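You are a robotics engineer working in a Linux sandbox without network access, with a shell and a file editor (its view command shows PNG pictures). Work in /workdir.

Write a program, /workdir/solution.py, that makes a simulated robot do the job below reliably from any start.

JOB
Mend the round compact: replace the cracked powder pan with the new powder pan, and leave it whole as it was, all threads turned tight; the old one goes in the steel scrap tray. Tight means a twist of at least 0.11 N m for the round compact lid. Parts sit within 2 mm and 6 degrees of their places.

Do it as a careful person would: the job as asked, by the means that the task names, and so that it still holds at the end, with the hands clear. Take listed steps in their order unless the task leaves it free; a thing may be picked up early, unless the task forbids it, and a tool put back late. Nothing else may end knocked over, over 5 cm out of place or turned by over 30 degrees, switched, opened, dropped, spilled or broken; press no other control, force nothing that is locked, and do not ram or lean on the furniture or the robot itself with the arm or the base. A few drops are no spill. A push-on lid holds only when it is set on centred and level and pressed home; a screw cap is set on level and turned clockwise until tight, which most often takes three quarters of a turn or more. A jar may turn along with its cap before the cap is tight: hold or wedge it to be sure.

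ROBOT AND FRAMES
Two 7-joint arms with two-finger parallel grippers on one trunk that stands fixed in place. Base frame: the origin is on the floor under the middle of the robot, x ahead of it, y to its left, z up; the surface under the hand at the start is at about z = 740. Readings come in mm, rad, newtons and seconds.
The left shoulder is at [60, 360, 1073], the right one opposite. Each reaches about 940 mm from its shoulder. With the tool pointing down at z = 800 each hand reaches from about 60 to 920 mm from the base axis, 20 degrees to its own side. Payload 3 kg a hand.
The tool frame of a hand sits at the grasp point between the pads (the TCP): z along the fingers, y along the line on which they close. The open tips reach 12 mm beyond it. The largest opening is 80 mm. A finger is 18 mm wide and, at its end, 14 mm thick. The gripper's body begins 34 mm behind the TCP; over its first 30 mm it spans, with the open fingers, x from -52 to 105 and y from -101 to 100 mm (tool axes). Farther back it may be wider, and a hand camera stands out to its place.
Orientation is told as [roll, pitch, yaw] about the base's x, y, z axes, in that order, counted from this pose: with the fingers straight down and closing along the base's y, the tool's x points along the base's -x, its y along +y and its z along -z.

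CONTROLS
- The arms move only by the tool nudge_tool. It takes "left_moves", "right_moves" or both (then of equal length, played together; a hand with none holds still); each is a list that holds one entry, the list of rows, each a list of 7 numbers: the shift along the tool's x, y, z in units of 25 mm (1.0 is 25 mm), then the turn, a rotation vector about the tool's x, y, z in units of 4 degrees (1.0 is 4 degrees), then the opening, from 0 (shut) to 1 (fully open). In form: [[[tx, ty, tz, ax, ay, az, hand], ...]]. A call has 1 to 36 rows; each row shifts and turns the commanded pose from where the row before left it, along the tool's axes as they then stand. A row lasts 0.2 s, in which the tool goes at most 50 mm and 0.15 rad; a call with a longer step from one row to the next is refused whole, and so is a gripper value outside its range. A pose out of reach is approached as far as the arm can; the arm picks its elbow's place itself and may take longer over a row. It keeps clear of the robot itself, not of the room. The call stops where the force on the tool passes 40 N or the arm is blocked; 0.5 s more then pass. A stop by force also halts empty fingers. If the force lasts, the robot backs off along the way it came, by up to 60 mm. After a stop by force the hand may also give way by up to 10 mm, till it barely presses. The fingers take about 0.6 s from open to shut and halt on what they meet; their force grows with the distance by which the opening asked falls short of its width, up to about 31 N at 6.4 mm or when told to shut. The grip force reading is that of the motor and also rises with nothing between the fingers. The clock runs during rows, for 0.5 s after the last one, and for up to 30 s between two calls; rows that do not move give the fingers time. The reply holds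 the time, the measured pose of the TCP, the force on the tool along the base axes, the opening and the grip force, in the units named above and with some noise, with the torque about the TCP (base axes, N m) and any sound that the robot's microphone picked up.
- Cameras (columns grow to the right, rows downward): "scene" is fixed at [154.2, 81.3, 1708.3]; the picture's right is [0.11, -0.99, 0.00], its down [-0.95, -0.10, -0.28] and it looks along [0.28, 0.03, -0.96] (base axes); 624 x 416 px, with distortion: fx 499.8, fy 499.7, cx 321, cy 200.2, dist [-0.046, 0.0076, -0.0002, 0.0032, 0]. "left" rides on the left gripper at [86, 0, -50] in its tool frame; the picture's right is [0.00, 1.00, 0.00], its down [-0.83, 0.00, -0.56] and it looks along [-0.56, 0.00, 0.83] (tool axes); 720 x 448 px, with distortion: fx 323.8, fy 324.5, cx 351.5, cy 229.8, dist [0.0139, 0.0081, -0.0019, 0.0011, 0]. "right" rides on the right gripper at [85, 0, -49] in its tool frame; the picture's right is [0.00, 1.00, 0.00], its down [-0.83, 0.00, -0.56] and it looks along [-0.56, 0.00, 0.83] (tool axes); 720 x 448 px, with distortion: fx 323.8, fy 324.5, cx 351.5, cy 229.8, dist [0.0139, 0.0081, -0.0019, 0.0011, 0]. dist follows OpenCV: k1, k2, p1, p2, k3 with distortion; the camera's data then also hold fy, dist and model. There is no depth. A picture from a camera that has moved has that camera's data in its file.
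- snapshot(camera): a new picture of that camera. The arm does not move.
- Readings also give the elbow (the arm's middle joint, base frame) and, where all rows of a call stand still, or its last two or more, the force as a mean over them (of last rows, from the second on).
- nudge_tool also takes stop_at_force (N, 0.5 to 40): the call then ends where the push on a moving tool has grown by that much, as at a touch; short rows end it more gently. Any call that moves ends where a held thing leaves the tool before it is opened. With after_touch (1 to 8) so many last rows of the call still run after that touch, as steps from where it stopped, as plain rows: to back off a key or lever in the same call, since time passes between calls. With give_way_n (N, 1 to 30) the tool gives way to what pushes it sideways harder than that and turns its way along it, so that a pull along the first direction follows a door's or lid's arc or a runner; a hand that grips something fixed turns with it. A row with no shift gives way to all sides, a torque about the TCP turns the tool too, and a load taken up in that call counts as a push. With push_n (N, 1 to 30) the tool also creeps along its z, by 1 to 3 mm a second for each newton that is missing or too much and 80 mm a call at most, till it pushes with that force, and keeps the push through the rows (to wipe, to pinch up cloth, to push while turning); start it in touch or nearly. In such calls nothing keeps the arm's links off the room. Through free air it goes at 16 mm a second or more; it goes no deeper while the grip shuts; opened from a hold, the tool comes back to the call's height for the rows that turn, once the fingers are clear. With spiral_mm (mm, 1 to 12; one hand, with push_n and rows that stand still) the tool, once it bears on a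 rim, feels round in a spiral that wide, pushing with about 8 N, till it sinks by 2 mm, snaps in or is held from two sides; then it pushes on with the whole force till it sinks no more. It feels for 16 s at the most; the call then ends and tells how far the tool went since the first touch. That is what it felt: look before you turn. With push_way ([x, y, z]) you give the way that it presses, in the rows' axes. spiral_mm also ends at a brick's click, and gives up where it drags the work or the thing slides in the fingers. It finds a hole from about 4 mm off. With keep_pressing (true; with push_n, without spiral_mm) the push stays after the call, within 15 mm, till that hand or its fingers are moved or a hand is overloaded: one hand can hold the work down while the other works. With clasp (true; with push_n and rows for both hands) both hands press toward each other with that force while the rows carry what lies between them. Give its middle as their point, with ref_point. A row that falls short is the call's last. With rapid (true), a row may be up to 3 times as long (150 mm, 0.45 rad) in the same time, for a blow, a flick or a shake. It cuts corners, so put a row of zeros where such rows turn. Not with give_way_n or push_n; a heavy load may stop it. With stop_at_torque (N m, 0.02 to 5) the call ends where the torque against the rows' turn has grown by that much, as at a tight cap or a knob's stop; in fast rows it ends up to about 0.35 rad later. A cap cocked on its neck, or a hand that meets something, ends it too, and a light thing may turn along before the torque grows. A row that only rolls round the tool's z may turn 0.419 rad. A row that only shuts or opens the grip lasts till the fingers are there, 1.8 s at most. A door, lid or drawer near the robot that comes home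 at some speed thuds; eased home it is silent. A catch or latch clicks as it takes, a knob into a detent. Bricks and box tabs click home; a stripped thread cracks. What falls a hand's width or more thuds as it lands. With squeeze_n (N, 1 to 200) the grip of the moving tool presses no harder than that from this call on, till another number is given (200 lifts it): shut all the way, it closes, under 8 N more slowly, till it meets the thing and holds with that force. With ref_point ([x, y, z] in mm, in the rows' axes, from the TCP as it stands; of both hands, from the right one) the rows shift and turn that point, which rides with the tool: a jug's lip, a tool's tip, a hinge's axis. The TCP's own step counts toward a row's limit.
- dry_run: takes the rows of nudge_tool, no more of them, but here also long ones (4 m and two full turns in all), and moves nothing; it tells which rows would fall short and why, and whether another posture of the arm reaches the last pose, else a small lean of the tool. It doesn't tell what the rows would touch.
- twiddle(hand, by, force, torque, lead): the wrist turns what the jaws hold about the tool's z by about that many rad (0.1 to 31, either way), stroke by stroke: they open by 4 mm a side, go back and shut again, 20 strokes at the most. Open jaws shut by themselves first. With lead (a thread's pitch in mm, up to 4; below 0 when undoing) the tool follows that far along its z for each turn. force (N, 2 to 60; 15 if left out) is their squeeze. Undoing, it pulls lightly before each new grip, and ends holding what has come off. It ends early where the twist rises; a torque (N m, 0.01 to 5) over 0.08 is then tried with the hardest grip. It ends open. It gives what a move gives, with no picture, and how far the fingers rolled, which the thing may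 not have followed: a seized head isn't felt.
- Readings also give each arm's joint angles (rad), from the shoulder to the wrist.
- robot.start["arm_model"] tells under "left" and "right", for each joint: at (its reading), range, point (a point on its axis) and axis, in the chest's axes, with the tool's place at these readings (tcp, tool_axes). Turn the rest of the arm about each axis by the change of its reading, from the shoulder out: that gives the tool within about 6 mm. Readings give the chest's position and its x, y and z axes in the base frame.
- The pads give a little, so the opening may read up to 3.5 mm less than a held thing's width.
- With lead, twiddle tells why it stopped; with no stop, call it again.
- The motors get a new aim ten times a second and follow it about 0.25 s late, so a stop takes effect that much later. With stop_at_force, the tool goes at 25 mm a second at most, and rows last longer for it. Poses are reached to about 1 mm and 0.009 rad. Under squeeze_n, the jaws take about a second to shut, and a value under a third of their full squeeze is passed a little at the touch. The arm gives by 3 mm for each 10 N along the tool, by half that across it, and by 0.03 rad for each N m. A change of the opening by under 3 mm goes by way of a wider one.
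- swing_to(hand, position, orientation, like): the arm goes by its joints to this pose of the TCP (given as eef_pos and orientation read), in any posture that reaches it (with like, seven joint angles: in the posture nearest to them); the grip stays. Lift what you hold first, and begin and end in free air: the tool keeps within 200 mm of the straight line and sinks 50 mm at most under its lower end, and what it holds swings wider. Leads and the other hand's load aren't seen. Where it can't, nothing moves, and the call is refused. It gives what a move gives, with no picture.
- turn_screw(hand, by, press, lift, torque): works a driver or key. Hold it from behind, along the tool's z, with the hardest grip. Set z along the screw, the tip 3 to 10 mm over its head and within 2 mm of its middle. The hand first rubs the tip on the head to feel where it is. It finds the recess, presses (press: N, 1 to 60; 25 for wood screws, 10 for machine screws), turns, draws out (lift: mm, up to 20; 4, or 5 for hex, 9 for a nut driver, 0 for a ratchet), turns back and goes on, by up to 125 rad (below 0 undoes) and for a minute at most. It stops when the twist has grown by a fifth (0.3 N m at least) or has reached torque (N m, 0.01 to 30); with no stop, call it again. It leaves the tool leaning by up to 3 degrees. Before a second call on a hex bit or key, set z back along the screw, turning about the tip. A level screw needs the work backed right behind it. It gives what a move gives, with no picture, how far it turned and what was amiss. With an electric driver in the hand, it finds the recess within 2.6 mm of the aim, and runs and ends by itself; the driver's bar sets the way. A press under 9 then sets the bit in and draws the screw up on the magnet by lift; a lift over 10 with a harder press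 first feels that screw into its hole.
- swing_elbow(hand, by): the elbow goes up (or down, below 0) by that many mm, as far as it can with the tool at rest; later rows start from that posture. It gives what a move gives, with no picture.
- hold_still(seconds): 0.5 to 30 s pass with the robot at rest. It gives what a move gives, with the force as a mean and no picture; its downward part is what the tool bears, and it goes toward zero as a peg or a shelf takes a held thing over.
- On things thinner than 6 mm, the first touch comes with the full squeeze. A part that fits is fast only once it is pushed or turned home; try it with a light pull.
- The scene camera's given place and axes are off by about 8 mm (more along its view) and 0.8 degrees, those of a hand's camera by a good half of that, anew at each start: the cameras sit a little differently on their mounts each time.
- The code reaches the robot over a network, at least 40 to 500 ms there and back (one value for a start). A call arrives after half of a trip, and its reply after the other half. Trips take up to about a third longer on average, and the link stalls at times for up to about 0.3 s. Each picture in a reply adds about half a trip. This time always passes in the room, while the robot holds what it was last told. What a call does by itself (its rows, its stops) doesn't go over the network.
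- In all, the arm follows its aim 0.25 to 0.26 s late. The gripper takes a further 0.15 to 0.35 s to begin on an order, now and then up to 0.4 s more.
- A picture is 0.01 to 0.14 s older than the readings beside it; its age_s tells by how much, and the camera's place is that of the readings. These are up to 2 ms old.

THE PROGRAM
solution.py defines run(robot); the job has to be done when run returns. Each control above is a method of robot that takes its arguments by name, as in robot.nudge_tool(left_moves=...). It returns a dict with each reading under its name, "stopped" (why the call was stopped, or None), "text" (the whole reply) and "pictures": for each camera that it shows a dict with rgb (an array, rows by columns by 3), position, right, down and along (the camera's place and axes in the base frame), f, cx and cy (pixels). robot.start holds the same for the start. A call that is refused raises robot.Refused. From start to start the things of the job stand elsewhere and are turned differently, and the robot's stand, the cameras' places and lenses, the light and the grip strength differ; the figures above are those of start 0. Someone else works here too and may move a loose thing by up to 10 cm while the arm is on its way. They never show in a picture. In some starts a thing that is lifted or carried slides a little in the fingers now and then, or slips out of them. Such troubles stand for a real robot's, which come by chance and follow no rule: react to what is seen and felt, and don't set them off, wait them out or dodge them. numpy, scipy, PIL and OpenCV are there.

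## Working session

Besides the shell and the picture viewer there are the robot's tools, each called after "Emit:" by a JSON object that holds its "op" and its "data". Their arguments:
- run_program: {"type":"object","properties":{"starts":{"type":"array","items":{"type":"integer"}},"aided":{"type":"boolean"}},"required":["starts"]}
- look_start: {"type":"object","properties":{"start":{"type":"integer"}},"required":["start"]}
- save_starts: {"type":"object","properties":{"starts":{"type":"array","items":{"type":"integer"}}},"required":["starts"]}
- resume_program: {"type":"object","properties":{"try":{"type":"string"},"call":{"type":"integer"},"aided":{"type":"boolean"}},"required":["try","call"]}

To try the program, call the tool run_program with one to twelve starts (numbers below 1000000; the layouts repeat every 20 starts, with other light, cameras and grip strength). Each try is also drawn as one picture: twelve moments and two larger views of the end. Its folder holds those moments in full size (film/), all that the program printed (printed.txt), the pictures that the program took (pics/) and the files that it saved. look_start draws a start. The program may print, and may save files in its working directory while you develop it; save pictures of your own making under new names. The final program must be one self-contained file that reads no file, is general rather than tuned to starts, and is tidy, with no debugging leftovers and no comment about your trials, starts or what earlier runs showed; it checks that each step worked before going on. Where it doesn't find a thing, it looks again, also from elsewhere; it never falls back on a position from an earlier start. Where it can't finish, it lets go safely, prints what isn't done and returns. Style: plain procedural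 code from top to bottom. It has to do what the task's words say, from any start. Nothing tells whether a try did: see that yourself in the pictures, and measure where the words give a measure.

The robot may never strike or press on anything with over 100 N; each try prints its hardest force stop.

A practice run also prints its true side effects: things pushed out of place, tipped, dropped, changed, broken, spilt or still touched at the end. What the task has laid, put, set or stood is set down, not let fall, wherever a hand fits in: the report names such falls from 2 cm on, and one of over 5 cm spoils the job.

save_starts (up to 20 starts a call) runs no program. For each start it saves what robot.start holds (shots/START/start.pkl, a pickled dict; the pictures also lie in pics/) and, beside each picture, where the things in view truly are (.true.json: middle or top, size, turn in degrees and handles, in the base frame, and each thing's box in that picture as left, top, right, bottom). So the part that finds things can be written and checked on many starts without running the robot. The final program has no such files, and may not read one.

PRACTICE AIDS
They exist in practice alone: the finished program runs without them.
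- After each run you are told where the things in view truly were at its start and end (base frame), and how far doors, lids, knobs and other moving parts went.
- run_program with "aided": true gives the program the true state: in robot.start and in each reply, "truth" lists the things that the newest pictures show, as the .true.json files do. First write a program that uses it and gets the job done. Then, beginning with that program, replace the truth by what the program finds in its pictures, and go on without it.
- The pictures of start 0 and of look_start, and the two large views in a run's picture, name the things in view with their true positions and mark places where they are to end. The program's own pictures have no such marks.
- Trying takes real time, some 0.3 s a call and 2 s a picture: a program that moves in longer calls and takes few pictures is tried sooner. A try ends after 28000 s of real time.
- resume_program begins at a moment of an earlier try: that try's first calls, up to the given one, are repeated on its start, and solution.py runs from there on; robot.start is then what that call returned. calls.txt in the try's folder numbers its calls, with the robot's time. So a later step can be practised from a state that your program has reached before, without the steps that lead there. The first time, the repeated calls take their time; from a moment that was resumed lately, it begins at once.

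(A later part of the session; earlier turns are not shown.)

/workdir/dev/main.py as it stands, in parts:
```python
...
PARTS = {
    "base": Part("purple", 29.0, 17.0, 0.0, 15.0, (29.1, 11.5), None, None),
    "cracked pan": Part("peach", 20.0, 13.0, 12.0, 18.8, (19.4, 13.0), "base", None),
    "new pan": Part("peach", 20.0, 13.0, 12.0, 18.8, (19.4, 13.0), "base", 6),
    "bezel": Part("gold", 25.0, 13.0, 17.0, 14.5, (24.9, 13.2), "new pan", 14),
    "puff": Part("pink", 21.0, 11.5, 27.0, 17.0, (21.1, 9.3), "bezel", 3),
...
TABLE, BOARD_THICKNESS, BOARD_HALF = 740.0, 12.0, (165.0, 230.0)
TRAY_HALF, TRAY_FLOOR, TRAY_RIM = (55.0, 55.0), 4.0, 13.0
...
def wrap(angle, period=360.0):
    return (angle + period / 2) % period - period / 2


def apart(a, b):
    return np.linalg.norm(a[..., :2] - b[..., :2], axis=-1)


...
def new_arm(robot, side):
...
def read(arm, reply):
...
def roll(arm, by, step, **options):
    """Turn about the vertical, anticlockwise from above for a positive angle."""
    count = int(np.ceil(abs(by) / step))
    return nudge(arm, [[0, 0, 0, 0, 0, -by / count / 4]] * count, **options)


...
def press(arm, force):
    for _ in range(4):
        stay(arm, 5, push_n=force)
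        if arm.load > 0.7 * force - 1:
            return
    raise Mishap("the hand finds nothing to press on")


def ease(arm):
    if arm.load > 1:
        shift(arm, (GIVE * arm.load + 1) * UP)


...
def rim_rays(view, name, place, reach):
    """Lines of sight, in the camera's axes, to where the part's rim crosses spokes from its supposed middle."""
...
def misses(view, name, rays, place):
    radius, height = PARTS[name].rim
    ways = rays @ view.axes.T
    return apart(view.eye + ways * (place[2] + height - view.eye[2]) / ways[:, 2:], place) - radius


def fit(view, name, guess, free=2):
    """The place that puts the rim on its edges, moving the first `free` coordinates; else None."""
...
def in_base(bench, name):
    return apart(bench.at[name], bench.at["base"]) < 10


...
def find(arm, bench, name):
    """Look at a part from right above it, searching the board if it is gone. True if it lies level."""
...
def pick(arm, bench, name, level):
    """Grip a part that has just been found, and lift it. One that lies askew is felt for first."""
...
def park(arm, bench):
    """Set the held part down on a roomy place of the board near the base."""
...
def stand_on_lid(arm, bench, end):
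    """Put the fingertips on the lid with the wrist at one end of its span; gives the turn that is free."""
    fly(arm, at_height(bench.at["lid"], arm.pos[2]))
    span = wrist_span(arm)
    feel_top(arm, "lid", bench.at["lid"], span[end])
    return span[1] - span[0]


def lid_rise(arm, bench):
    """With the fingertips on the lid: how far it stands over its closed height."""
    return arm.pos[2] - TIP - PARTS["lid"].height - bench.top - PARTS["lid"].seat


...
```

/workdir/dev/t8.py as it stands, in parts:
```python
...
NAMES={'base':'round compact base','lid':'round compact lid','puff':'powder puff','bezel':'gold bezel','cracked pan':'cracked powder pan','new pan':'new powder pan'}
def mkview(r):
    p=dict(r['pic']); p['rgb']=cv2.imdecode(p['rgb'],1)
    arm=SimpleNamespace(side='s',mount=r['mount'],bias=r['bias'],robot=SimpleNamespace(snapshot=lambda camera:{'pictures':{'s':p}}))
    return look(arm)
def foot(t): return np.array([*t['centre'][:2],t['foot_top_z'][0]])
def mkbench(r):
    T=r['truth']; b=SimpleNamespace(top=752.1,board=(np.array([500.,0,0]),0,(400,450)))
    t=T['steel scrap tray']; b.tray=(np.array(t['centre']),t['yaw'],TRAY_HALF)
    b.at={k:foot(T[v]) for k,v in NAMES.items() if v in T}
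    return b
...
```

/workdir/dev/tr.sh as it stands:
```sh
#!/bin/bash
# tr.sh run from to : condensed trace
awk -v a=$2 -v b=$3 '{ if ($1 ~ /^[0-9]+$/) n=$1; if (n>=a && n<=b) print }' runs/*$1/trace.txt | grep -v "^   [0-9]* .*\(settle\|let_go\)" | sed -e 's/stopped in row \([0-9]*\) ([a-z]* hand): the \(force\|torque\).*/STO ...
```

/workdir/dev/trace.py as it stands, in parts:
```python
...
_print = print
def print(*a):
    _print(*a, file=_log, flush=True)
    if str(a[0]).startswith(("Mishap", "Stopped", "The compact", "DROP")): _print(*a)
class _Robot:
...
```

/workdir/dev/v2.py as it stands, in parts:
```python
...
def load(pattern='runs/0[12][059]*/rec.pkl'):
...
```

```bash
cd /workdir; dev/tr.sh 035_start151 272 400 | cut -c1-190
```

```text
   272 close>seat>find>travel>fly 499.6 [390.8, -26.9, 836.8] -15 F [-0.8, 0.4, 0.1] T 0.01 w 25.9 0.1
   273 close>seat>find>travel>fly 502.0 [464.3, -138.7, 837.4] -15 F [-0.5, 0.7, -0.1] T -0.01 w 25.9 0.0
   274 close>seat>find>look picture 48
      note lid [ 412.2 -125.1  752.1] err [ 0.2 -0.1  0.1]
   275 close>seat>pick>travel>fly 504.0 [412.8, -124.8, 837.9] -15 F [0.5, -0.1, -0.4] T 0.01 w 74.7 0.0
   277 close>seat>pick>sink>shift 510.0 [412.2, -125.7, 776.3] -15 F [0.7, -0.3, -0.4] T 0.01 w 74.7 0.0
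   278 close>seat>pick>stay 511.9 [412.2, -125.6, 776.2] -15 F [0.3, 0.6, 0.5] T 0.02 w 58.2 38.1
   279 close>seat>pick>fly 513.7 [412.1, -126.3, 822.9] -15 F [-0.2, -0.3, 0.0] T -0.01 w 58.2 38.2
   281 close>seat>find>travel>fly 517.6 [439.5, -53.3, 822.8] -15 F [0.0, 0.3, -0.8] T 0.01 w 57.9 38.0
      truth round compact lid [439.0, -53.0, 808.0] tilt 1
DROP lid [439.0, -53.0, 808.0] tilt 1 call 282
      in hand lid [0. 0. 7.] tilt 1
   282 close>seat>find>look picture 49
      note puff [391.  -27.5 779.1] err [-0.  -0.5  0.1]
   283 close>seat>carry>travel>fly 520.1 [391.0, -28.1, 822.9] -15 F [0.7, -0.1, 0.0] T 0.02 w 57.9 37.5
   284 close>seat>sink>shift 521.3 [391.7, -27.6, 817.8] -15 F [0.1, 0.2, -0.1] T 0.01 w 57.9 37.8
   285 close>seat>touch>shift 525.8 [391.6, -27.1, 798.5] -15 F [0.1, -0.2, -0.1] T 0.0 w 57.9 37.9 STOP18
   286 close>seat>press>stay 527.6 [391.7, -27.3, 798.4] -15 F [-1.5, 1.2, 5.6] T 0.01 w 57.9 38.6
   287 close>seat>ease>shift 528.6 [390.9, -26.8, 798.6] -15 F [0.6, -0.1, 0.0] T -0.04 w 57.9 38.1
Mishap: the lid stands 6.5 mm too high.
   288 recover>park>set_down>carry>travel>fly 530.0 [391.0, -27.6, 822.6] -15 F [0.2, -0.9, -0.4] T 0.01 w 57.9 38.3
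   289 recover>park>set_down>carry>travel>fly 532.6 [492.7, -36.1, 821.9] 0 F [-0.1, 0.1, -0.6] T 0.01 w 57.9 38.5
   290 recover>park>set_down>shift 535.5 [492.5, -37.4, 798.7] 0 F [0.7, 0.2, 0.1] T -0.01 w 57.9 38.4 STOP10
      truth round compact base [492.0, -38.0, 760.0] tilt 0
      truth new powder pan [492.0, -38.0, 770.0] tilt 0
      truth round compact lid [492.0, -38.0, 784.0] tilt 0
   295 recover>park>set_down>release>look picture 50
   296 recover>park>set_down>release>fly 543.0 [492.9, -37.4, 837.1] 0 F [-0.2, 0.2, 0.3] T 0.0 w 74.6 0.1
   297 recover>fly 544.4 [492.9, -37.7, 837.0] 0 F [-0.6, -0.3, -0.3] T -0.02 w 74.6 0.1
   298 close>find>travel>fly 545.8 [547.9, -37.1, 836.5] 0 F [-0.3, -0.2, -0.3] T 0.03 w 74.6 0.1
   299 close>find>look picture 51
      note lid [492.1 -37.9 767.8] err [ 0.1  0.1 -0.2]
   300 close>unscrew>stand_on_lid>fly 547.9 [491.5, -37.6, 837.6] 0 F [0.0, 0.1, -0.9] T 0.03 w 74.6 0.0
   301 close>unscrew>stand_on_lid>feel_top>travel>fly 555.9 [491.5, -38.4, 837.5] -177 F [0.0, -0.2, 0.0] T -0.02 w 26.0 0.0
   302 close>unscrew>stand_on_lid>feel_top>travel>fly 560.4 [491.3, -38.1, 837.3] 119 F [-0.5, 0.1, -1.0] T 0.01 w 26.0 0.0
   303 close>unscrew>stand_on_lid>feel_top>sink>shift 562.6 [492.6, -38.6, 818.1] 119 F [-0.4, 0.1, -0.2] T 0.01 w 26.0 0.0
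   305 close>unscrew>stand_on_lid>feel_top>touch>shift 565.8 [492.3, -38.4, 812.4] 119 F [0.7, 0.0, 0.3] T 0.01 w 25.6 0.1 STOP7
   306 close>unscrew>roll 571.0 [494.4, -39.2, 811.8] 59 F [-1.0, 2.2, 14.3] T -0.01 w 26.0 0.7
   307 close>unscrew>ease>shift 572.2 [494.0, -39.0, 812.0] 59 F [3.4, -0.5, 6.0] T -0.01 w 26.0 0.3
   308 close>unscrew>find>travel>fly 573.6 [492.8, -37.6, 834.0] 59 F [0.5, -0.6, 0.3] T 0.01 w 25.9 0.1
   309 close>unscrew>find>travel>fly 577.2 [546.8, -38.2, 836.9] 0 F [-0.2, 0.3, 0.3] T 0.01 w 25.9 0.2
      truth round compact base [496.0, -38.0, 760.0] tilt 0
      truth new powder pan [496.0, -37.0, 770.0] tilt 0
      truth round compact lid [496.0, -38.0, 784.0] tilt 0
   310 close>unscrew>find>look picture 52
      note lid [495.8 -37.9 767.8] err [-0.2  0.1 -0.2]
   311 close>unscrew>stand_on_lid>fly 579.3 [496.3, -38.8, 836.3] 0 F [0.7, -0.2, -0.4] T -0.01 w 25.9 0.1
   312 close>unscrew>stand_on_lid>feel_top>travel>fly 587.3 [495.7, -38.2, 836.7] -178 F [0.2, -0.1, 0.0] T 0.03 w 25.9 0.0
   313 close>unscrew>stand_on_lid>feel_top>travel>fly 591.7 [496.0, -38.2, 835.7] 123 F [0.3, -0.8, -0.1] T 0.01 w 25.9 0.1
   314 close>unscrew>stand_on_lid>feel_top>sink>shift 593.7 [495.6, -37.3, 818.7] 123 F [-0.6, -0.1, 0.5] T -0.06 w 25.9 0.1
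   317 close>unscrew>stand_on_lid>feel_top>touch>shift 597.7 [496.6, -38.0, 812.1] 123 F [1.0, -0.5, 0.5] T -0.03 w 25.9 0.1 STOP6
   318 close>unscrew>roll 602.9 [499.1, -38.9, 811.9] 63 F [1.5, 2.3, 17.3] T -0.03 w 26.2 1.0
   319 close>unscrew>ease>shift 604.1 [498.1, -39.0, 812.1] 63 F [3.2, -0.4, 4.9] T 0.0 w 26.2 0.8
   320 close>unscrew>find>travel>fly 605.5 [496.7, -38.3, 834.5] 63 F [-0.4, 0.4, -0.4] T 0.01 w 25.7 0.1
   321 close>unscrew>find>travel>fly 609.3 [550.9, -38.3, 836.3] 0 F [-0.3, 0.0, 0.4] T -0.03 w 25.7 0.1
      truth round compact base [503.0, -42.0, 760.0] tilt 0
      truth new powder pan [503.0, -43.0, 770.0] tilt 0
      truth round compact lid [503.0, -42.0, 784.0] tilt 0
   322 close>unscrew>find>look picture 53
      note lid [503.  -42.1 767.7] err [ 0.  -0.1 -0.3]
   323 close>pick>travel>fly 611.9 [502.0, -42.5, 836.0] 0 F [0.1, 0.1, -1.2] T 0.0 w 75.4 0.0
   326 close>pick>sink>shift 617.6 [503.7, -41.8, 793.3] 0 F [0.2, 0.1, -0.6] T 0.02 w 75.4 0.2
   328 close>pick>stay 620.5 [503.2, -42.6, 791.9] 0 F [-0.5, -0.3, -0.5] T 0.04 w 57.3 37.7
   329 close>pick>fly 621.9 [503.1, -42.6, 822.0] 0 F [0.7, 1.0, 0.0] T 0.0 w 57.3 37.9
   331 close>park>set_down>carry>travel>fly 626.2 [485.4, -142.0, 823.6] 15 F [-0.2, -1.2, 0.1] T -0.01 w 0.2 26.5
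Mishap: the lid slipped in the fingers or out of them.
   332 recover>fly 627.5 [485.4, -142.1, 837.0] 15 F [-0.2, -0.3, 0.2] T 0.02 w 0.2 26.9
   333 close>find>travel>fly 628.9 [538.7, -128.6, 836.9] 15 F [-0.2, 0.0, -0.2] T 0.0 w 0.2 27.0
      truth round compact base [482.0, -123.0, 760.0] tilt 0
      truth new powder pan [482.0, -122.0, 770.0] tilt 0
      truth round compact lid [482.0, -123.0, 784.0] tilt 0
DROP lid [482.0, -123.0, 784.0] tilt 0 call 334
   334 close>find>look picture 54
      note lid [ 482.4 -122.9  767.6] err [ 0.4  0.1 -0.4]
   335 close>unscrew>stand_on_lid>fly 631.0 [482.3, -122.8, 837.2] 15 F [0.3, 0.2, 0.4] T 0.02 w 0.2 26.2
   336 close>unscrew>stand_on_lid>feel_top>travel>fly 639.0 [482.2, -122.3, 837.6] -161 F [1.1, -0.4, 0.3] T 0.0 w 26.0 0.1
   337 close>unscrew>stand_on_lid>feel_top>travel>fly 644.2 [482.0, -122.1, 837.3] 118 F [-0.1, 0.0, -0.2] T -0.01 w 26.0 0.0
   338 close>unscrew>stand_on_lid>feel_top>sink>shift 646.4 [482.7, -123.2, 817.9] 118 F [0.5, 0.2, 0.4] T -0.04 w 26.0 0.1
   339 close>unscrew>stand_on_lid>feel_top>touch>shift 648.5 [482.4, -123.0, 812.1] 118 F [0.9, 0.7, 0.2] T 0.01 w 26.0 0.0 STOP7
   340 close>unscrew>roll 653.7 [485.5, -123.3, 812.0] 58 F [3.3, 2.6, 16.0] T -0.01 w 26.0 0.2
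   341 close>unscrew>ease>shift 654.9 [485.1, -123.4, 812.0] 59 F [3.3, 0.3, 6.5] T -0.06 w 26.5 0.8
   342 close>unscrew>find>travel>fly 656.3 [481.9, -123.2, 834.1] 58 F [-0.1, 0.1, -0.5] T 0.01 w 25.9 0.0
   343 close>unscrew>find>travel>fly 659.9 [537.6, -122.8, 836.5] 0 F [0.3, -0.6, -0.2] T -0.04 w 25.9 0.1
      truth round compact base [487.0, -125.0, 760.0] tilt 0
      truth new powder pan [487.0, -126.0, 770.0] tilt 0
      truth round compact lid [487.0, -125.0, 784.0] tilt 0
   344 close>unscrew>find>look picture 55
      note lid [ 487.  -125.5  767.7] err [ 0.  -0.5 -0.3]
   345 close>unscrew>stand_on_lid>fly 661.9 [486.8, -125.0, 836.2] 0 F [-0.3, 0.0, -0.4] T -0.02 w 25.9 0.1
   346 close>unscrew>stand_on_lid>feel_top>travel>fly 669.9 [487.3, -125.0, 836.4] -178 F [0.3, -0.6, 0.0] T 0.01 w 25.9 0.1
   347 close>unscrew>stand_on_lid>feel_top>travel>fly 674.5 [487.3, -125.8, 836.2] 118 F [1.0, -0.9, 0.4] T 0.01 w 25.9 0.0
   348 close>unscrew>stand_on_lid>feel_top>sink>shift 676.7 [486.9, -124.7, 817.5] 118 F [-0.1, -1.2, -1.0] T -0.01 w 25.9 0.1
   352 close>unscrew>stand_on_lid>feel_top>touch>shift 682.0 [486.5, -125.3, 812.1] 118 F [0.7, -0.1, 0.3] T 0.02 w 25.9 0.1 STOP8
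   353 close>unscrew>roll 687.2 [489.3, -126.5, 811.9] 58 F [0.3, 1.9, 13.7] T -0.07 w 26.1 0.7
   354 close>unscrew>ease>shift 688.4 [487.9, -125.9, 812.2] 58 F [2.6, -1.1, 5.9] T 0.01 w 25.9 0.0
   355 close>unscrew>find>travel>fly 689.8 [486.8, -124.6, 833.0] 58 F [-0.2, -0.9, -0.6] T 0.02 w 26.1 0.0
   356 close>unscrew>find>travel>fly 693.4 [542.2, -126.1, 836.6] 0 F [-0.7, -0.4, 0.2] T -0.01 w 26.1 0.1
      truth round compact base [492.0, -131.0, 760.0] tilt 0
      truth new powder pan [492.0, -131.0, 770.0] tilt 0
      truth round compact lid [492.0, -131.0, 784.0] tilt 0
   357 close>unscrew>find>look picture 56
      note lid [ 492.5 -131.4  767.8] err [ 0.5 -0.4 -0.2]
   358 close>pick>travel>fly 695.4 [492.1, -132.0, 836.5] 0 F [0.3, -0.1, -0.5] T -0.01 w 74.7 0.0
   360 close>pick>sink>shift 700.2 [492.7, -131.4, 792.0] 0 F [0.2, 0.4, -0.8] T 0.0 w 74.7 0.0
   361 close>pick>stay 702.1 [492.7, -131.3, 791.8] 0 F [0.8, -0.2, 0.7] T 0.0 w 57.3 38.2
   362 close>pick>fly 703.5 [492.5, -131.5, 822.7] 0 F [0.5, -0.6, -1.2] T -0.01 w 57.3 37.4
   363 close>park>set_down>carry>travel>fly 706.1 [437.7, -217.8, 822.0] 0 F [-0.1, 0.8, -1.6] T 0.02 w 57.3 37.4
   364 close>park>set_down>shift 709.6 [438.0, -217.4, 792.0] 0 F [-0.3, -0.4, -0.4] T 0.01 w 57.3 38.3 STOP13
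      truth round compact base [438.0, -218.0, 760.0] tilt 0
      truth new powder pan [437.0, -218.0, 770.0] tilt 0
      truth round compact lid [438.0, -218.0, 784.0] tilt 0
   369 close>park>set_down>release>look picture 57
   370 close>park>set_down>release>fly 717.5 [437.9, -216.4, 836.9] 0 F [0.1, 1.2, 0.7] T -0.03 w 74.9 0.2
   371 close>find>travel>fly 718.9 [492.7, -218.0, 836.0] 0 F [-0.3, 0.7, 0.4] T -0.02 w 74.9 0.0
   372 close>find>look picture 58
      note lid [ 437.8 -218.   767.8] err [-0.2 -0.  -0.2]
   373 close>unscrew>stand_on_lid>fly 720.9 [436.8, -217.8, 836.9] 0 F [0.9, 0.4, -1.4] T -0.03 w 74.9 0.0
   374 close>unscrew>stand_on_lid>feel_top>travel>fly 728.9 [437.6, -218.4, 837.1] -176 F [0.1, -0.5, 0.8] T 0.03 w 25.6 0.0
   375 close>unscrew>stand_on_lid>feel_top>travel>fly 733.9 [438.1, -218.0, 837.3] 109 F [1.1, -1.1, 1.0] T -0.02 w 25.6 0.0
   376 close>unscrew>stand_on_lid>feel_top>sink>shift 736.1 [437.6, -217.9, 817.5] 109 F [0.1, 1.1, -0.3] T 0.0 w 25.6 0.1
   377 close>unscrew>stand_on_lid>feel_top>touch>shift 738.5 [437.8, -218.0, 812.0] 109 F [-0.1, 0.3, 0.6] T 0.0 w 25.7 0.0 STOP8
   378 close>unscrew>roll 743.7 [441.0, -219.2, 811.9] 50 F [1.4, 4.1, 17.6] T -0.02 w 26.1 1.1
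   379 close>unscrew>ease>shift 744.9 [440.5, -219.0, 812.2] 50 F [4.4, -0.2, 6.7] T 0.02 w 26.1 1.2
   380 close>unscrew>find>travel>fly 746.3 [437.9, -218.6, 833.7] 49 F [0.1, -0.1, -0.5] T -0.02 w 25.6 0.1
   381 close>unscrew>find>travel>fly 749.5 [492.7, -216.8, 836.9] 0 F [0.5, 0.2, -0.8] T 0.02 w 25.6 0.0
      truth round compact base [441.0, -232.0, 760.0] tilt 0
      truth new powder pan [442.0, -232.0, 770.0] tilt 0
      truth round compact lid [441.0, -232.0, 784.0] tilt 0
   382 close>unscrew>find>look picture 59
      note lid [ 441.6 -231.7  767.7] err [ 0.6  0.3 -0.3]
   383 close>unscrew>stand_on_lid>fly 751.6 [442.2, -232.0, 836.6] 0 F [0.4, 0.4, 0.3] T -0.02 w 25.6 0.0
   384 close>unscrew>stand_on_lid>feel_top>travel>fly 759.6 [441.1, -231.8, 836.5] -176 F [0.7, 0.1, 0.7] T 0.0 w 25.6 0.1
   385 close>unscrew>stand_on_lid>feel_top>travel>fly 764.6 [441.4, -231.8, 836.8] 109 F [0.7, -0.2, 0.0] T 0.0 w 25.6 0.1
   386 close>unscrew>stand_on_lid>feel_top>sink>shift 766.8 [441.3, -232.1, 817.5] 109 F [-0.7, -0.8, -0.2] T -0.03 w 25.6 0.0
   387 close>unscrew>stand_on_lid>feel_top>touch>shift 769.0 [441.4, -232.0, 812.1] 109 F [0.1, 0.1, 0.0] T 0.01 w 25.7 0.1 STOP7
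   388 close>unscrew>roll 774.2 [444.3, -232.2, 811.8] 49 F [-0.6, 7.1, 16.0] T -0.08 w 25.8 0.7
   389 close>unscrew>ease>shift 775.4 [443.9, -232.2, 812.1] 49 F [3.5, 0.2, 6.8] T 0.02 w 25.4 0.1
   390 close>unscrew>find>travel>fly 776.9 [441.7, -232.4, 833.8] 49 F [0.1, 0.9, 0.7] T 0.01 w 25.4 0.1
   391 close>unscrew>find>travel>fly 779.9 [496.7, -231.8, 837.2] 0 F [-0.2, 1.1, -0.2] T 0.01 w 25.4 0.2
      truth round compact base [432.0, -249.0, 760.0] tilt 0
      truth new powder pan [432.0, -249.0, 770.0] tilt 0
      truth round compact lid [432.0, -249.0, 784.0] tilt 0
   392 close>unscrew>find>look picture 60
      note lid [ 432.1 -249.3  767.6] err [ 0.1 -0.3 -0.4]
   393 close>pick>travel>fly 782.6 [431.7, -249.1, 836.9] 0 F [0.0, -0.1, -0.4] T 0.01 w 75.5 0.0
   394 close>pick>sink>shift 786.6 [432.1, -250.0, 791.7] 0 F [0.3, 0.8, -0.7] T 0.01 w 75.5 0.0
   396 close>pick>stay 789.5 [431.6, -248.7, 792.5] 0 F [0.0, -0.4, 0.6] T -0.02 w 57.7 38.1
   397 close>pick>fly 791.0 [432.4, -249.4, 822.8] 0 F [-0.6, 0.5, -1.2] T -0.01 w 57.7 38.5
   398 close>park>set_down>carry>travel>fly 794.1 [532.2, -179.6, 822.7] 0 F [0.1, -0.3, -1.5] T 0.0 w 57.7 38.5
   399 close>park>set_down>shift 797.5 [531.7, -179.8, 792.4] 0 F [-0.3, -0.1, 0.0] T 0.03 w 57.7 38.0 STOP13
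```

```bash
cd /workdir; python3 - <<'E'
import pickle,numpy as np
R=pickle.load(open('runs/035_start151/rec.pkl','rb')); r=R[51]
print(r['side'],r['mount'].round(3).tolist(),r['bias'].round(3).tolist())
for k,v in r['truth'].items(): print(k,v['centre'],v['yaw'],v['foot_top_z'])
E
```

```text
left [2.392, 2.097, -1.687, -0.136, 0.067, -0.16] [0.541, -0.409, 0.618]
round compact base [492.0, -38.0, 760.0] -40.0 [752.0, 769.0]
new powder pan [492.0, -38.0, 770.0] -154.0 [764.0, 777.0]
round compact lid [492.0, -38.0, 784.0] 180.0 [768.0, 800.0]
steel scrap tray [558.0, 101.0, 759.0] -90.0 [752.0, 766.0]
powder puff [391.0, -27.0, 785.0] -55.0 [779.0, 790.0]
gold bezel [392.0, -27.0, 776.0] -41.0 [769.0, 782.0]
cracked powder pan [558.0, 103.0, 762.0] -100.0 [756.0, 769.0]
```

```bash
cd /workdir; cat > dev/exp1.py <<'E'

def run(robot):
    robot = _Robot(robot)
    try:
        arm = new_arm(robot, "left")
        arm.mount, arm.bias = np.array([2.392, 2.097, -1.687, -0.136, 0.067, -0.16]), np.array([0.541, -0.409, 0.618])
        bench = SimpleNamespace(top=752.1, board=(np.array([480., -50, 0]), 0, BOARD_HALF), taken=[], snapped=True, ribbon=0, tray=(np.array([558., 101, 0]), 0, TRAY_HALF))
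        bench.at = {n: np.array([492.1, -37.9, 752.1 + p.seat]) for n, p in PARTS.items()}
        bench.at["cracked pan"] = np.array([558., 103, 756])
        def show(tag):
            find(arm, bench, "lid")
            b, l = _T["round compact base"], _T["round compact lid"]
            _print(tag, b["centre"], l["centre"], "rel", wrap(l["yaw"] - b["yaw"]))
        show("start")
        free = stand_on_lid(arm, bench, 1); press(arm, 16)
        roll(arm, -120, 9, push_n=16, stop_at_torque=0.07); _print("rise", lid_rise(arm, bench)); ease(arm)
        show("in 120")
        free = stand_on_lid(arm, bench, 0)
        roll(arm, 290, 14, push_n=16); _print("rise", lid_rise(arm, bench)); ease(arm)
        show("out 290")
        pick(arm, bench, "lid", True); park(arm, bench)
        show("parked")
    finally: pickle.dump(_rec, open("rec.pkl", "wb"))
E
cat dev/main.py dev/trace.py dev/exp1.py > solution.py
```

```text
(no output)
```

Emit:
{"op": "resume_program", "data": {"try": "035_start151", "call": 299, "aided": true}}

```text
start 151: the program crashed; ended at 615 s after 34 calls; force stops 1, the hardest at 40 N; side effects: pot pan is still touched; picture: runs/036_start151/film.png
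truly, at the start (base frame, mm): round compact base middle [390.0, -23.0, 760.0], turned -58.0 degrees; new powder pan middle [564.0, -66.0, 758.0], turned -140.0 degrees; round compact lid middle [390.0, -23.0, 780.0], turned -58.0 degrees; scrap tray top [558.0, 101.0, 756.0], turned -90.0 degrees; steel scrap tray middle [558.0, 101.0, 759.0], turned -90.0 degrees; repairs work board middle [487.0, -63.0, 746.0], turned -90.0 degrees; black sock tray middle [635.0, -525.0, 757.0], turned -90.0 degrees; compact leaflet middle [835.0, -20.0, 873.0], turned -76.0 degrees
truly, at the end (base frame, mm): round compact base middle [392.0, -27.0, 760.0], turned -56.0 degrees; new powder pan middle [392.0, -26.0, 770.0], turned -170.0 degrees; powder puff middle [410.0, 74.0, 757.0], turned -55.0 degrees; gold bezel middle [472.0, -30.0, 758.0], turned -46.0 degrees; round compact lid middle [419.0, -83.0, 768.0], turned -155.0 degrees; cracked powder pan middle [558.0, 103.0, 762.0], turned -100.0 degrees; scrap tray top [558.0, 101.0, 756.0], turned -90.0 degrees; repairs work board middle [487.0, -63.0, 746.0], turned -90.0 degrees; steel scrap tray middle [558.0, 101.0, 759.0], turned -90.0 degrees; black sock tray middle [635.0, -525.0, 757.0], turned -90.0 degrees; compact leaflet middle [835.0, -20.0, 873.0], turned -76.0 degrees; pink face cloth middle [406.0, -765.0, 761.0]
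start [392.0, -27.0, 760.0] [430.0, -76.0, 768.0] rel -141.0
rise -12.299999999999955
in 120 [392.0, -27.0, 760.0] [430.0, -77.0, 768.0] rel -142.0
rise -12.299999999999955
out 290 [392.0, -27.0, 760.0] [419.0, -83.0, 768.0] rel -99.0
Traceback (most recent call last):
  File "solution.py", line 889, in run
    pick(arm, bench, "lid", True); park(arm, bench)
    ~~~~^^^^^^^^^^^^^^^^^^^^^^^^^
  File "solution.py", line 531, in pick
    sink(arm, place + part.grip * UP)
    ~~~~^^^^^^^^^^^^^^^^^^^^^^^^^^^^^
  File "solution.py", line 164, in sink
    check(shift(arm, to - arm.pos, step=3.0, stop_at_force=4), "something is in the hand's way")
    ~~~~~^^^^^^^^^^^^^^^^^^^^^^^^^^^^^^^^^^^^^^^^^^^^^^^^^^^^^^^^^^^^^^^^^^^^^^^^^^^^^^^^^^^^^^^
  File "solution.py", line 53, in check
    raise Mishap(otherwise)
<run_path>.Mishap: something is in the hand's way
```

```bash
cd /workdir; grep -n -E " 54[3-8]\.| 52[4-9]\." runs/035_start151/calls.txt | cut -c1-160; head -5 runs/035_start151/calls.txt | cut -c1-160; sed -n 295,302p runs/035_start151/calls.txt | cut -c1-160; grep -v "settle\|let_go" runs/036_start151/trace.txt | cut -c1-170 | tail -12
```

```text
285:285 525.8 s nudge_tool
286:286 527.6 s nudge_tool
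287:287 528.6 s nudge_tool
296:296 543.0 s nudge_tool
297:297 544.4 s nudge_tool
298:298 545.8 s nudge_tool
299:299 546.1 s snapshot
300:300 547.9 s nudge_tool
1 1.3 s nudge_tool
2 3.3 s nudge_tool
3 3.6 s snapshot
4 6.2 s nudge_tool
5 6.6 s snapshot
295 541.4 s snapshot
296 543.0 s nudge_tool
297 544.4 s nudge_tool
298 545.8 s nudge_tool
299 546.1 s snapshot
300 547.9 s nudge_tool
301 555.9 s nudge_tool
302 560.4 s nudge_tool
   22 stand_on_lid>feel_top>travel>fly 588.7 [430.0, -76.9, 837.9] 111 F [0.4, -0.1, 0.2] T 0.0 w 26.3 0.2 stops so far: 1, the hardest at 40 N
   23 stand_on_lid>feel_top>sink>shift 591.9 [430.8, -76.2, 801.8] 111 F [-1.0, 0.7, 0.0] T -0.01 w 26.3 0.1 stops so far: 1, the hardest at 40 N
   27 stand_on_lid>feel_top>touch>shift 597.1 [429.7, -76.4, 796.5] 111 F [0.0, -0.5, -0.5] T -0.02 w 26.5 0.0 stops so far: 1, the hardest at 40 N stopped in row 8 (left
   28 roll 602.3 [434.9, -75.7, 796.1] 41 F [3.3, 4.6, 19.8] T -0.16 w 26.3 0.2 stops so far: 1, the hardest at 40 N
   29 ease>shift 603.5 [432.6, -76.2, 796.2] 41 F [3.4, 1.9, 7.2] T -0.05 w 26.5 0.0 stops so far: 1, the hardest at 40 N
   30 show>find>travel>fly 604.9 [430.2, -76.0, 833.9] 41 F [-1.0, -0.4, 0.7] T 0.0 w 26.2 0.0 stops so far: 1, the hardest at 40 N
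   31 show>find>travel>fly 607.7 [485.9, -77.5, 837.7] 0 F [-0.3, 0.1, 0.5] T -0.01 w 26.2 0.1 stops so far: 1, the hardest at 40 N
      truth round compact lid [419.0, -83.0, 768.0] tilt 0
   32 show>find>look picture 4
      note lid [418.7 -83.  752.1] err [-0.3 -0.   0.1]
   33 pick>travel>fly 610.0 [418.9, -83.0, 837.7] 0 F [-0.1, 0.8, -0.7] T -0.01 w 75.1 0.1 stops so far: 1, the hardest at 40 N
   34 pick>sink>shift 614.4 [418.4, -82.7, 789.3] 0 F [0.3, -0.8, 0.6] T 0.05 w 75.1 0.1 stops so far: 1, the hardest at 40 N stopped in row 18 (left hand): the force on 
```

```bash
cd /workdir; grep -n "close>" runs/034_start112/trace.txt | grep -v "settle\|let_go" | cut -c1-150 | sed -n 12,32p; python3 - <<'E'
import pickle,numpy as np
R=pickle.load(open('runs/034_start112/rec.pkl','rb')); r=R[-1]
print(r['side'],r['mount'].round(3).tolist(),r['bias'].round(3).tolist())
for k,v in r['truth'].items(): print(k,v['centre'],v['yaw'],v['foot_top_z'])
E
```

```text
314:   264 close>put_in>seat>pick>travel>fly 406.2 [462.7, -16.8, 837.5] 0 F [0.5, -0.3, -0.4] T 0.0 w 75.3 0.0
315:   265 close>put_in>seat>pick>sink>shift 410.9 [462.0, -17.1, 775.7] 0 F [-0.2, -0.7, -0.6] T 0.0 w 75.3 0.0
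316:   266 close>put_in>seat>pick>stay 412.6 [461.9, -17.1, 775.7] 0 F [0.6, -0.6, -0.4] T 0.0 w 57.7 39.0
317:   267 close>put_in>seat>pick>fly 414.1 [462.6, -17.2, 822.8] 0 F [0.1, 0.6, -0.7] T -0.01 w 57.6 39.8
318:   268 close>put_in>seat>find>travel>fly 415.7 [417.9, 1.0, 822.4] 0 F [-0.3, 0.0, 1.4] T 0.02 w 57.6 39.5
321:   269 close>put_in>seat>find>look picture 44
323:   270 close>put_in>seat>carry>travel>fly 417.7 [363.6, 1.3, 820.9] 0 F [0.1, -0.2, -0.7] T 0.01 w 57.6 38.7
327:   274 close>put_in>seat>sink>shift 420.9 [361.4, 1.3, 817.5] 0 F [0.2, -0.2, 0.3] T 0.01 w 57.6 39.8
329:   276 close>put_in>seat>touch>shift 426.8 [362.8, 1.7, 791.5] 0 F [-0.1, -0.8, -0.2] T -0.02 w 57.6 39.8 stopped in row 22 (left hand): the force
330:   277 close>put_in>seat>press>stay 428.3 [363.0, 1.5, 791.4] 0 F [-0.5, 0.2, 4.8] T 0.01 w 57.6 39.9
337:   283 close>put_in>seat>release>look picture 45
338:   284 close>put_in>seat>release>fly 435.6 [362.0, 2.2, 837.2] 0 F [-0.2, -0.8, 0.1] T 0.02 w 75.0 0.0
339:   285 close>put_in>sits_right>find>travel>fly 436.8 [419.2, 0.8, 836.8] 0 F [0.2, 0.7, -0.5] T 0.0 w 75.0 0.0
340:   286 close>put_in>sits_right>find>look picture 46
342:   287 close>stand_on_lid>fly 438.2 [362.6, 1.4, 836.6] 0 F [0.8, 0.6, -0.5] T 0.01 w 75.0 0.1
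343:   288 close>stand_on_lid>feel_top>travel>fly 441.4 [362.4, 1.2, 836.9] 56 F [1.4, 0.7, -0.2] T -0.03 w 26.2 0.1
344:   289 close>stand_on_lid>feel_top>sink>shift 443.4 [362.2, 1.5, 818.2] 56 F [0.0, 0.2, -0.2] T 0.01 w 26.2 0.0
345:   290 close>stand_on_lid>feel_top>touch>shift 445.4 [362.5, 0.9, 812.1] 56 F [-0.7, 0.5, 0.0] T 0.0 w 26.2 0.0 stopped in row 7 (left hand): the 
346:   291 close>press>stay 447.0 [362.9, 0.5, 811.7] 56 F [-2.2, 2.9, 17.5] T 0.0 w 26.5 1.2
347:   292 close>roll 452.3 [363.3, 0.9, 810.2] -154 F [0.4, 0.4, 16.9] T -0.03 w 26.6 0.4
348:   293 close>ease>shift 453.3 [363.0, 1.0, 810.5] -154 F [1.0, -0.5, 4.6] T -0.01 w 26.5 0.2
left [0.654, 0.462, 8.295, -0.179, -0.144, -0.008] [0.427, -0.661, 0.039]
round compact base [368.0, -3.0, 760.0] -54.0 [752.0, 769.0]
new powder pan [368.0, -3.0, 770.0] -142.0 [764.0, 777.0]
round compact lid [368.0, -3.0, 780.0] -1.0 [764.0, 796.0]
steel scrap tray [502.0, 124.0, 759.0] -17.0 [752.0, 766.0]
powder puff [363.0, 2.0, 785.0] -49.0 [779.0, 790.0]
gold bezel [362.0, 2.0, 776.0] -48.0 [769.0, 782.0]
cracked powder pan [501.0, 124.0, 762.0] -19.0 [756.0, 769.0]
```

```bash
cd /workdir; cat > dev/exp1.py <<'E'

def run(robot):
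    robot = _Robot(robot)
    try:
        arm = new_arm(robot, "left")
        arm.mount, arm.bias = np.array([0.654, 0.462, 8.295, -0.179, -0.144, -0.008]), np.array([0.427, -0.661, 0.039])
        bench = SimpleNamespace(top=752.1, board=(np.array([460., 0, 0]), 0, (165, 200)), taken=[], snapped=True, ribbon=0, tray=(np.array([502., 124, 0]), -17, TRAY_HALF))
        bench.at = {n: np.array([362.5, 1.5, 752.1 + p.seat]) for n, p in PARTS.items()}
        bench.at["cracked pan"] = np.array([501., 124, 756])
        def show(tag):
            find(arm, bench, "lid")
            b, l = _T["round compact base"], _T["round compact lid"]
            _print(tag, b["centre"], l["centre"], "rel", wrap(l["yaw"] - b["yaw"]))
        def out():
            free = stand_on_lid(arm, bench, 0)
            roll(arm, 290, 14, push_n=16); _print("rise", lid_rise(arm, bench)); ease(arm)
            show("out 290")
        def lift():
            pick(arm, bench, "lid", True); park(arm, bench)
            show("parked")
            return in_base(bench, "lid")
        show("start")
        out()
        if not lift(): return
        free = stand_on_lid(arm, bench, 1); press(arm, 16)
        roll(arm, -120, 9, push_n=16, stop_at_torque=0.07); _print("rise", lid_rise(arm, bench)); ease(arm)
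        show("in 120")
        out()
        if not lift(): return
        free = stand_on_lid(arm, bench, 1); press(arm, 16)
        roll(arm, -280, 9, push_n=16, stop_at_torque=0.07); _print("rise", lid_rise(arm, bench)); ease(arm)
        show("in 280")
        out(); out()
        if not lift(): return
    finally: pickle.dump(_rec, open("rec.pkl", "wb"))
E
cat dev/main.py dev/trace.py dev/exp1.py > solution.py; sed -n 286,287p runs/034_start112/calls.txt
```

```text
286 436.8 s snapshot
287 438.2 s nudge_tool
```

Emit:
{"op": "resume_program", "data": {"try": "034_start112", "call": 286, "aided": true}}

```text
start 112: the program ran to its end; ended at 561 s after 71 calls; force stops 0; side effects: none; picture: runs/037_start112/film.png
truly, at the start (base frame, mm): round compact base middle [361.0, 5.0, 760.0], turned -53.0 degrees; new powder pan middle [404.0, -149.0, 758.0], turned -136.0 degrees; round compact lid middle [361.0, 5.0, 780.0], turned -53.0 degrees; scrap tray top [501.0, 124.0, 756.0], turned -17.0 degrees; black sock tray middle [635.0, -375.0, 757.0], turned -90.0 degrees; steel scrap tray middle [501.0, 124.0, 759.0], turned -17.0 degrees; compact leaflet middle [829.0, 103.0, 873.0], turned -105.0 degrees; repairs work board middle [478.0, 44.0, 746.0], turned -91.0 degrees
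truly, at the end (base frame, mm): round compact base middle [468.0, -12.0, 760.0], turned -139.0 degrees; powder puff middle [468.0, -11.0, 785.0], turned -140.0 degrees; gold bezel middle [468.0, -12.0, 776.0], turned -138.0 degrees; round compact lid middle [531.0, -92.0, 768.0], turned -99.0 degrees; cracked powder pan middle [501.0, 124.0, 762.0], turned -19.0 degrees; scrap tray top [501.0, 124.0, 756.0], turned -17.0 degrees; repairs work board middle [478.0, 44.0, 746.0], turned -91.0 degrees; steel scrap tray middle [501.0, 124.0, 759.0], turned -17.0 degrees; black sock tray middle [635.0, -375.0, 757.0], turned -90.0 degrees; compact leaflet middle [829.0, 103.0, 873.0], turned -105.0 degrees; pink face cloth middle [406.0, -615.0, 761.0]; white guest towel middle [596.0, -600.0, 757.0]
start [362.0, 1.0, 760.0] [362.0, 1.0, 784.0] rel -128.0
rise 3.3999999999999773
out 290 [363.0, 1.0, 760.0] [363.0, 1.0, 784.0] rel -126.0
parked [465.0, -10.0, 760.0] [465.0, -10.0, 784.0] rel -126.0
rise 2.5
in 120 [467.0, -11.0, 760.0] [467.0, -11.0, 783.0] rel 115.0
rise 3.3999999999999773
out 290 [468.0, -12.0, 760.0] [467.0, -12.0, 784.0] rel 39.0
parked [468.0, -12.0, 760.0] [531.0, -92.0, 768.0] rel 40.0
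```

```bash
cd /workdir; cat > dev/t9.py <<'E'
import sys; sys.path.insert(0,'dev')
from t8 import *
D=collections.defaultdict(list)
for f in sorted(sum((glob.glob(g) for g in sys.argv[1:]),[])):
    R=pickle.load(open(f,'rb')); tr=open(f.replace('rec.pkl','trace.txt')).read().split('\n')
    for li,l in enumerate(tr):
        if 'find>look picture' not in l: continue
        if li+1>=len(tr) or 'note' not in tr[li+1]: continue
        i=int(l.split()[-1]); name=tr[li+1].split('note ')[1].split(' [')[0]; r=R[i]
        if not r['mount'].any() or NAMES[name] not in r['truth']: continue
        v=mkview(r); b=mkbench(r); t=r['truth'][NAMES[name]]; tp=foot(t)
        g=np.array(tr[li+1].split('[')[1].split(']')[0].split(),float)
        fr=fit(v,name,g,3)
        if fr is None: print(f,i,'none'); continue
        rays=rim_rays(v,name,g,1.5); m=abs(misses(v,name,rays,g))
        rays3=rim_rays(v,name,g,4); m3=abs(misses(v,name,rays3,g))
        seat=b.top+PARTS[name].seat
        row=[len(m),np.sum(m<0.6),np.mean(m<0.6),len(m3),np.mean(m3<0.6),np.median(m3),fr[2]-g[2]]
        if t['tilt']>3 or apart(g,tp)>2: print(f[5:17],i,name,'tilt',t['tilt'],(g-tp).round(1),np.round(row,2))
        else: D[name,int(round(tp[2]/4)*4)].append(row)
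np.set_printoptions(precision=2,suppress=True,linewidth=200)
for k,v in sorted(D.items()):
    v=np.array(v); print(k,len(v),'min',v.min(0),'p3',np.percentile(v,3,axis=0),'max',v.max(0))
E
python3 dev/t9.py 'runs/035*/rec.pkl' 'runs/034*/rec.pkl' 'runs/033*/rec.pkl' 'runs/03[012]*/rec.pkl' 2>&1 | cut -c1-220
```

```text
031_start22/ 35 bezel tilt 15 [1.3 0.7 1.9] [62.   30.    0.48 62.    0.48  0.66  3.15]
031_start22/ 47 bezel tilt 37 [-2.  -0.3  1.9] [45.   18.    0.4  56.    0.3   0.95  2.43]
031_start25/ 20 bezel tilt 22 [1.5 0.  2.1] [71.   24.    0.34 71.    0.31  1.4   3.96]
031_start25/ 21 bezel tilt 22 [0.1 1.5 1.1] [55.   20.    0.36 63.    0.3   1.14  5.39]
031_start25/ 59 bezel tilt 52 [ 2.4 -1.3 19.1] [47.   23.    0.49 53.    0.34  1.15 -5.29]
031_start27/ 27 new pan tilt 33 [ 0.8 -2.5  5.2] [72.   24.    0.33 72.    0.31  0.89  1.36]
033_start108 40 puff tilt 9 [1.  0.2 3.2] [53.   40.    0.75 53.    0.74  0.23  0.68]
033_start108 41 puff tilt 8 [0.1 0.3 3.2] [54.   47.    0.87 54.    0.87  0.26  0.17]
035_start140 11 lid tilt 19 [4.2 1.6 4. ] [46.   40.    0.87 48.    0.83  0.28  0.36]
035_start140 12 lid tilt 19 [6.2 4.1 5.2] [56.   23.    0.41 72.    0.32  1.11  0.36]
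035_start140 13 lid tilt 19 [6.  3.6 4.7] [61.   21.    0.34 72.    0.29  1.04 -2.19]
035_start140 14 lid tilt 19 [5.5 3.6 4.2] [7.2e+01 1.8e+01 2.5e-01 7.2e+01 2.5e-01 1.1e+00 3.0e-02]
035_start140 15 lid tilt 19 [6.3 3.8 5.7] [55.   22.    0.4  72.    0.31  1.07  0.25]
035_start142 22 cracked pan tilt 49 [ 0.1  3.  16.2] [72.   66.    0.92 72.    0.88  0.39  0.25]
035_start146 49 puff tilt 16 [ 0.2 -1.   3. ] [39.   25.    0.64 40.    0.62  0.44  3.84]
035_start148 18 bezel tilt 38 [-3.8  0.3 24.1] [56.   35.    0.62 58.    0.59  0.48 -3.81]
035_start148 55 lid tilt 47 [ 2.9 -5.7 22.8] [38.   32.    0.84 46.    0.7   0.44  2.31]
035_start148 60 lid tilt 17 [ 0.8 -4.5  3.1] [57.   45.    0.79 72.    0.62  0.49  4.34]
035_start149 11 lid tilt 19 [3.1 3.8 5.4] [45.   39.    0.87 52.    0.75  0.44  6.37]
035_start149 12 lid tilt 18 [2.8 3.4 7.2] [72.   20.    0.28 72.    0.28  1.01 -0.23]
035_start149 13 lid tilt 18 [2.8 3.4 7.3] [72.   20.    0.28 72.    0.28  1.   -0.16]
035_start149 14 lid tilt 18 [3.2 3.6 7. ] [7.2e+01 2.0e+01 2.8e-01 7.2e+01 2.8e-01 9.9e-01 4.0e-02]
035_start149 15 lid tilt 18 [2.8 3.7 7.4] [72.   20.    0.28 72.    0.28  1.   -0.48]
035_start151 130 lid tilt 20 [-5.2 -3.8  3.8] [61.   18.    0.3  72.    0.25  1.12 -2.76]
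('base', 752) 52 min [50.   47.    0.89 50.    0.89  0.05 -1.02] p3 [53.   51.12  0.92 54.    0.9   0.07 -0.83] max [72.   68.    1.   72.    1.    0.23  0.49]
('bezel', 752) 170 min [45.   42.    0.69 45.    0.67  0.04 -3.76] p3 [52.   44.    0.72 52.    0.72  0.05 -3.14] max [72.   72.    1.   72.    1.    0.19  1.38]
('bezel', 768) 199 min [51.   42.    0.68 51.    0.68  0.04 -2.98] p3 [52.   45.    0.77 52.    0.76  0.05 -1.22] max [72.   67.    1.   72.    1.    0.3   0.83]
('cracked pan', 752) 2 min [72.   65.    0.9  72.    0.9   0.24 -1.92] p3 [72.   65.21  0.91 72.    0.91  0.25 -1.91] max [72.   72.    1.   72.    0.99  0.31 -1.67]
('cracked pan', 756) 63 min [72.   55.    0.76 72.    0.69  0.06 -3.03] p3 [72.   65.86  0.91 72.    0.9   0.07 -2.71] max [72.   72.    1.   72.    1.    0.44 -0.23]
('cracked pan', 764) 49 min [72.   63.    0.88 72.    0.88  0.12 -2.41] p3 [72.   67.76  0.94 72.    0.94  0.13 -1.94] max [72.   72.    1.   72.    1.    0.4  -0.61]
('cracked pan', 768) 3 min [72.   34.    0.47 72.    0.46  0.54  3.33] p3 [72.   34.42  0.48 72.    0.46  0.54  3.34] max [72.   41.    0.57 72.    0.54  0.73  3.9 ]
('lid', 752) 141 min [59.   59.    0.93 59.    0.93  0.01 -0.8 ] p3 [64.   62.    0.96 64.    0.96  0.01 -0.58] max [72.   72.    1.   72.    1.    0.16  0.46]
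('lid', 764) 94 min [62.   62.    0.91 62.    0.91  0.01 -0.68] p3 [64.79 64.    0.98 64.79  0.98  0.01 -0.5 ] max [72.   72.    1.   72.    1.    0.15  0.05]
('lid', 768) 248 min [62.   62.    0.91 62.    0.91  0.01 -0.07] p3 [65.   63.41  0.97 65.    0.97  0.01 -0.05] max [72.   72.    1.   72.    1.    0.12  0.52]
('new pan', 752) 133 min [57.   52.    0.72 57.    0.72  0.05 -2.96] p3 [71.64 54.96  0.81 71.64  0.81  0.06 -2.39] max [72.   72.    1.   72.    1.    0.36  0.1 ]
('new pan', 764) 150 min [65.   58.    0.83 67.    0.82  0.06 -2.4 ] p3 [72.   67.    0.93 72.    0.93  0.1  -1.99] max [72.   72.    1.   72.    1.    0.37 -0.06]
('new pan', 768) 3 min [72.   30.    0.42 72.    0.39  0.73  3.81] p3 [72.   30.24  0.42 72.    0.39  0.73  3.81] max [72.   34.    0.47 72.    0.44  0.74  4.26]
('puff', 752) 163 min [44.   44.    0.93 44.    0.93  0.03 -1.05] p3 [49.   49.    0.98 49.    0.98  0.04 -0.74] max [72.   72.    1.   72.    1.    0.18  1.14]
('puff', 776) 1 min [62.   51.    0.82 62.    0.79  0.2   1.01] p3 [62.   51.    0.82 62.    0.79  0.2   1.01] max [62.   51.    0.82 62.    0.79  0.2   1.01]
('puff', 780) 185 min [49.   41.    0.79 49.    0.77  0.1  -1.2 ] p3 [49.52 44.52  0.83 49.52  0.82  0.11 -0.85] max [72.   64.    1.   72.    1.    0.4   1.48]
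('puff', 784) 1 min [52.   41.    0.79 52.    0.79  0.35  2.71] p3 [52.   41.    0.79 52.    0.79  0.35  2.71] max [52.   41.    0.79 52.    0.79  0.35  2.71]
```

```bash
cd /workdir; cat runs/035_start157/printed.txt; grep -n "DROP new" runs/035_start157/trace.txt; awk '/DROP new/{f=1} f' runs/035_start157/trace.txt | grep -v "settle\|let_go" | cut -c1-150 | head -40
```

```text
Mishap: the lid slipped in the fingers or out of them.
DROP lid [400.0, -61.0, 768.0] tilt 0 call 64
Mishap: the new pan slipped in the fingers or out of them.
DROP new pan [413.0, 10.0, 768.0] tilt 36 call 159
Mishap: the new pan wasn't found.
Mishap: the new pan wasn't found.
Mishap: the new pan wasn't found.
Mishap: the new pan wasn't found.
Mishap: the new pan wasn't found.
Stopped: the new pan wasn't found. Not done: put in the new pan, snap on the bezel, put in the puff, screw the lid tight, see that the cracked pan is still in the tray.
191:DROP new pan [413.0, 10.0, 768.0] tilt 36 call 159
DROP new pan [413.0, 10.0, 768.0] tilt 36 call 159
   159 put_in>take_off>find>look picture 26
   160 put_in>take_off>find>travel>fly 355.2 [430.9, -1.9, 951.9] -30 F [0.2, -1.3, 0.2] T 0.0 w 0.0 15.6
   161 put_in>take_off>find>travel>fly 358.0 [383.0, 26.2, 952.2] 0 F [0.4, 0.1, 0.1] T 0.01 w 0.0 14.8
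   162 put_in>take_off>find>look picture 27
   163 put_in>take_off>find>travel>fly 364.9 [540.0, 175.6, 952.0] 30 F [-0.4, -0.1, 0.2] T -0.03 w 0.0 15.6
   164 put_in>take_off>find>travel>fly 367.4 [541.1, 172.9, 837.0] 30 F [-0.5, -0.8, 0.1] T -0.04 w 0.0 15.7
   165 put_in>take_off>find>look picture 28
   166 put_in>take_off>find>travel>fly 376.7 [473.7, 125.3, 836.1] -135 F [0.4, -1.0, -0.5] T 0.03 w 0.0 15.7
   167 put_in>take_off>find>travel>fly 377.9 [473.9, 125.3, 836.2] -135 F [-0.3, -0.1, 0.9] T -0.03 w 0.0 15.7
   168 put_in>take_off>find>look picture 29
   169 put_in>take_off>find>travel>fly 380.5 [473.6, 123.9, 837.7] -135 F [0.0, 1.0, -0.6] T -0.02 w 0.0 15.1
   170 put_in>take_off>find>look picture 30
   171 put_in>take_off>find>travel>fly 383.3 [472.9, 122.9, 836.6] -135 F [-0.4, 0.4, 0.2] T 0.0 w 0.0 15.3
   172 put_in>take_off>find>look picture 31
   173 put_in>take_off>find>travel>fly 386.0 [476.2, 123.6, 837.9] -135 F [1.0, 0.0, 0.1] T 0.02 w 0.0 15.5
   174 put_in>take_off>find>look picture 32
   175 put_in>take_off>find>travel>fly 388.7 [472.4, 123.5, 836.9] -135 F [-0.2, -0.8, -0.1] T -0.02 w 0.0 15.8
   176 put_in>take_off>find>look picture 33
   177 put_in>take_off>find>travel>fly 391.5 [473.6, 123.7, 836.6] -135 F [0.4, -0.1, 0.3] T 0.01 w 0.0 15.3
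   178 put_in>take_off>find>look picture 34
Mishap: the new pan wasn't found.
   183 recover>fly 400.2 [473.6, 123.7, 836.7] -135 F [0.1, 0.3, -0.5] T 0.0 w 25.8 0.1
   184 put_in>take_off>find>travel>fly 401.8 [474.6, 124.4, 837.8] -135 F [-0.8, 0.3, 0.5] T -0.01 w 25.8 0.0
   185 put_in>take_off>find>look picture 35
   186 put_in>take_off>find>travel>fly 404.6 [474.0, 123.0, 836.4] -135 F [-0.9, -0.2, -1.1] T 0.01 w 25.8 0.1
   187 put_in>take_off>find>look picture 36
   188 put_in>take_off>find>travel>fly 407.3 [474.4, 123.5, 836.4] -135 F [-0.2, -0.8, -0.2] T 0.0 w 25.8 0.1
   189 put_in>take_off>find>look picture 37
   190 put_in>take_off>find>travel>fly 410.2 [474.3, 123.2, 837.8] -135 F [-0.4, 0.4, 0.0] T 0.01 w 25.8 0.0
   191 put_in>take_off>find>look picture 38
   192 put_in>take_off>find>travel>fly 412.9 [473.6, 124.2, 837.9] -135 F [0.0, 0.1, -0.4] T 0.02 w 25.8 0.0
   193 put_in>take_off>find>look picture 39
   194 put_in>take_off>find>travel>fly 415.6 [473.4, 123.2, 835.4] -135 F [0.1, -0.4, 0.2] T 0.0 w 25.8 0.0
   195 put_in>take_off>find>look picture 40
   196 put_in>take_off>find>travel>fly 418.4 [473.7, 123.1, 836.9] -135 F [0.2, -0.8, 0.5] T 0.0 w 25.8 0.0
   197 put_in>take_off>find>look picture 41
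   198 put_in>take_off>find>travel>fly 421.1 [474.0, 124.7, 838.0] -135 F [-0.5, 0.4, 0.4] T -0.02 w 25.8 0.0
   199 put_in>take_off>find>look picture 42
Mishap: the new pan wasn't found.
```

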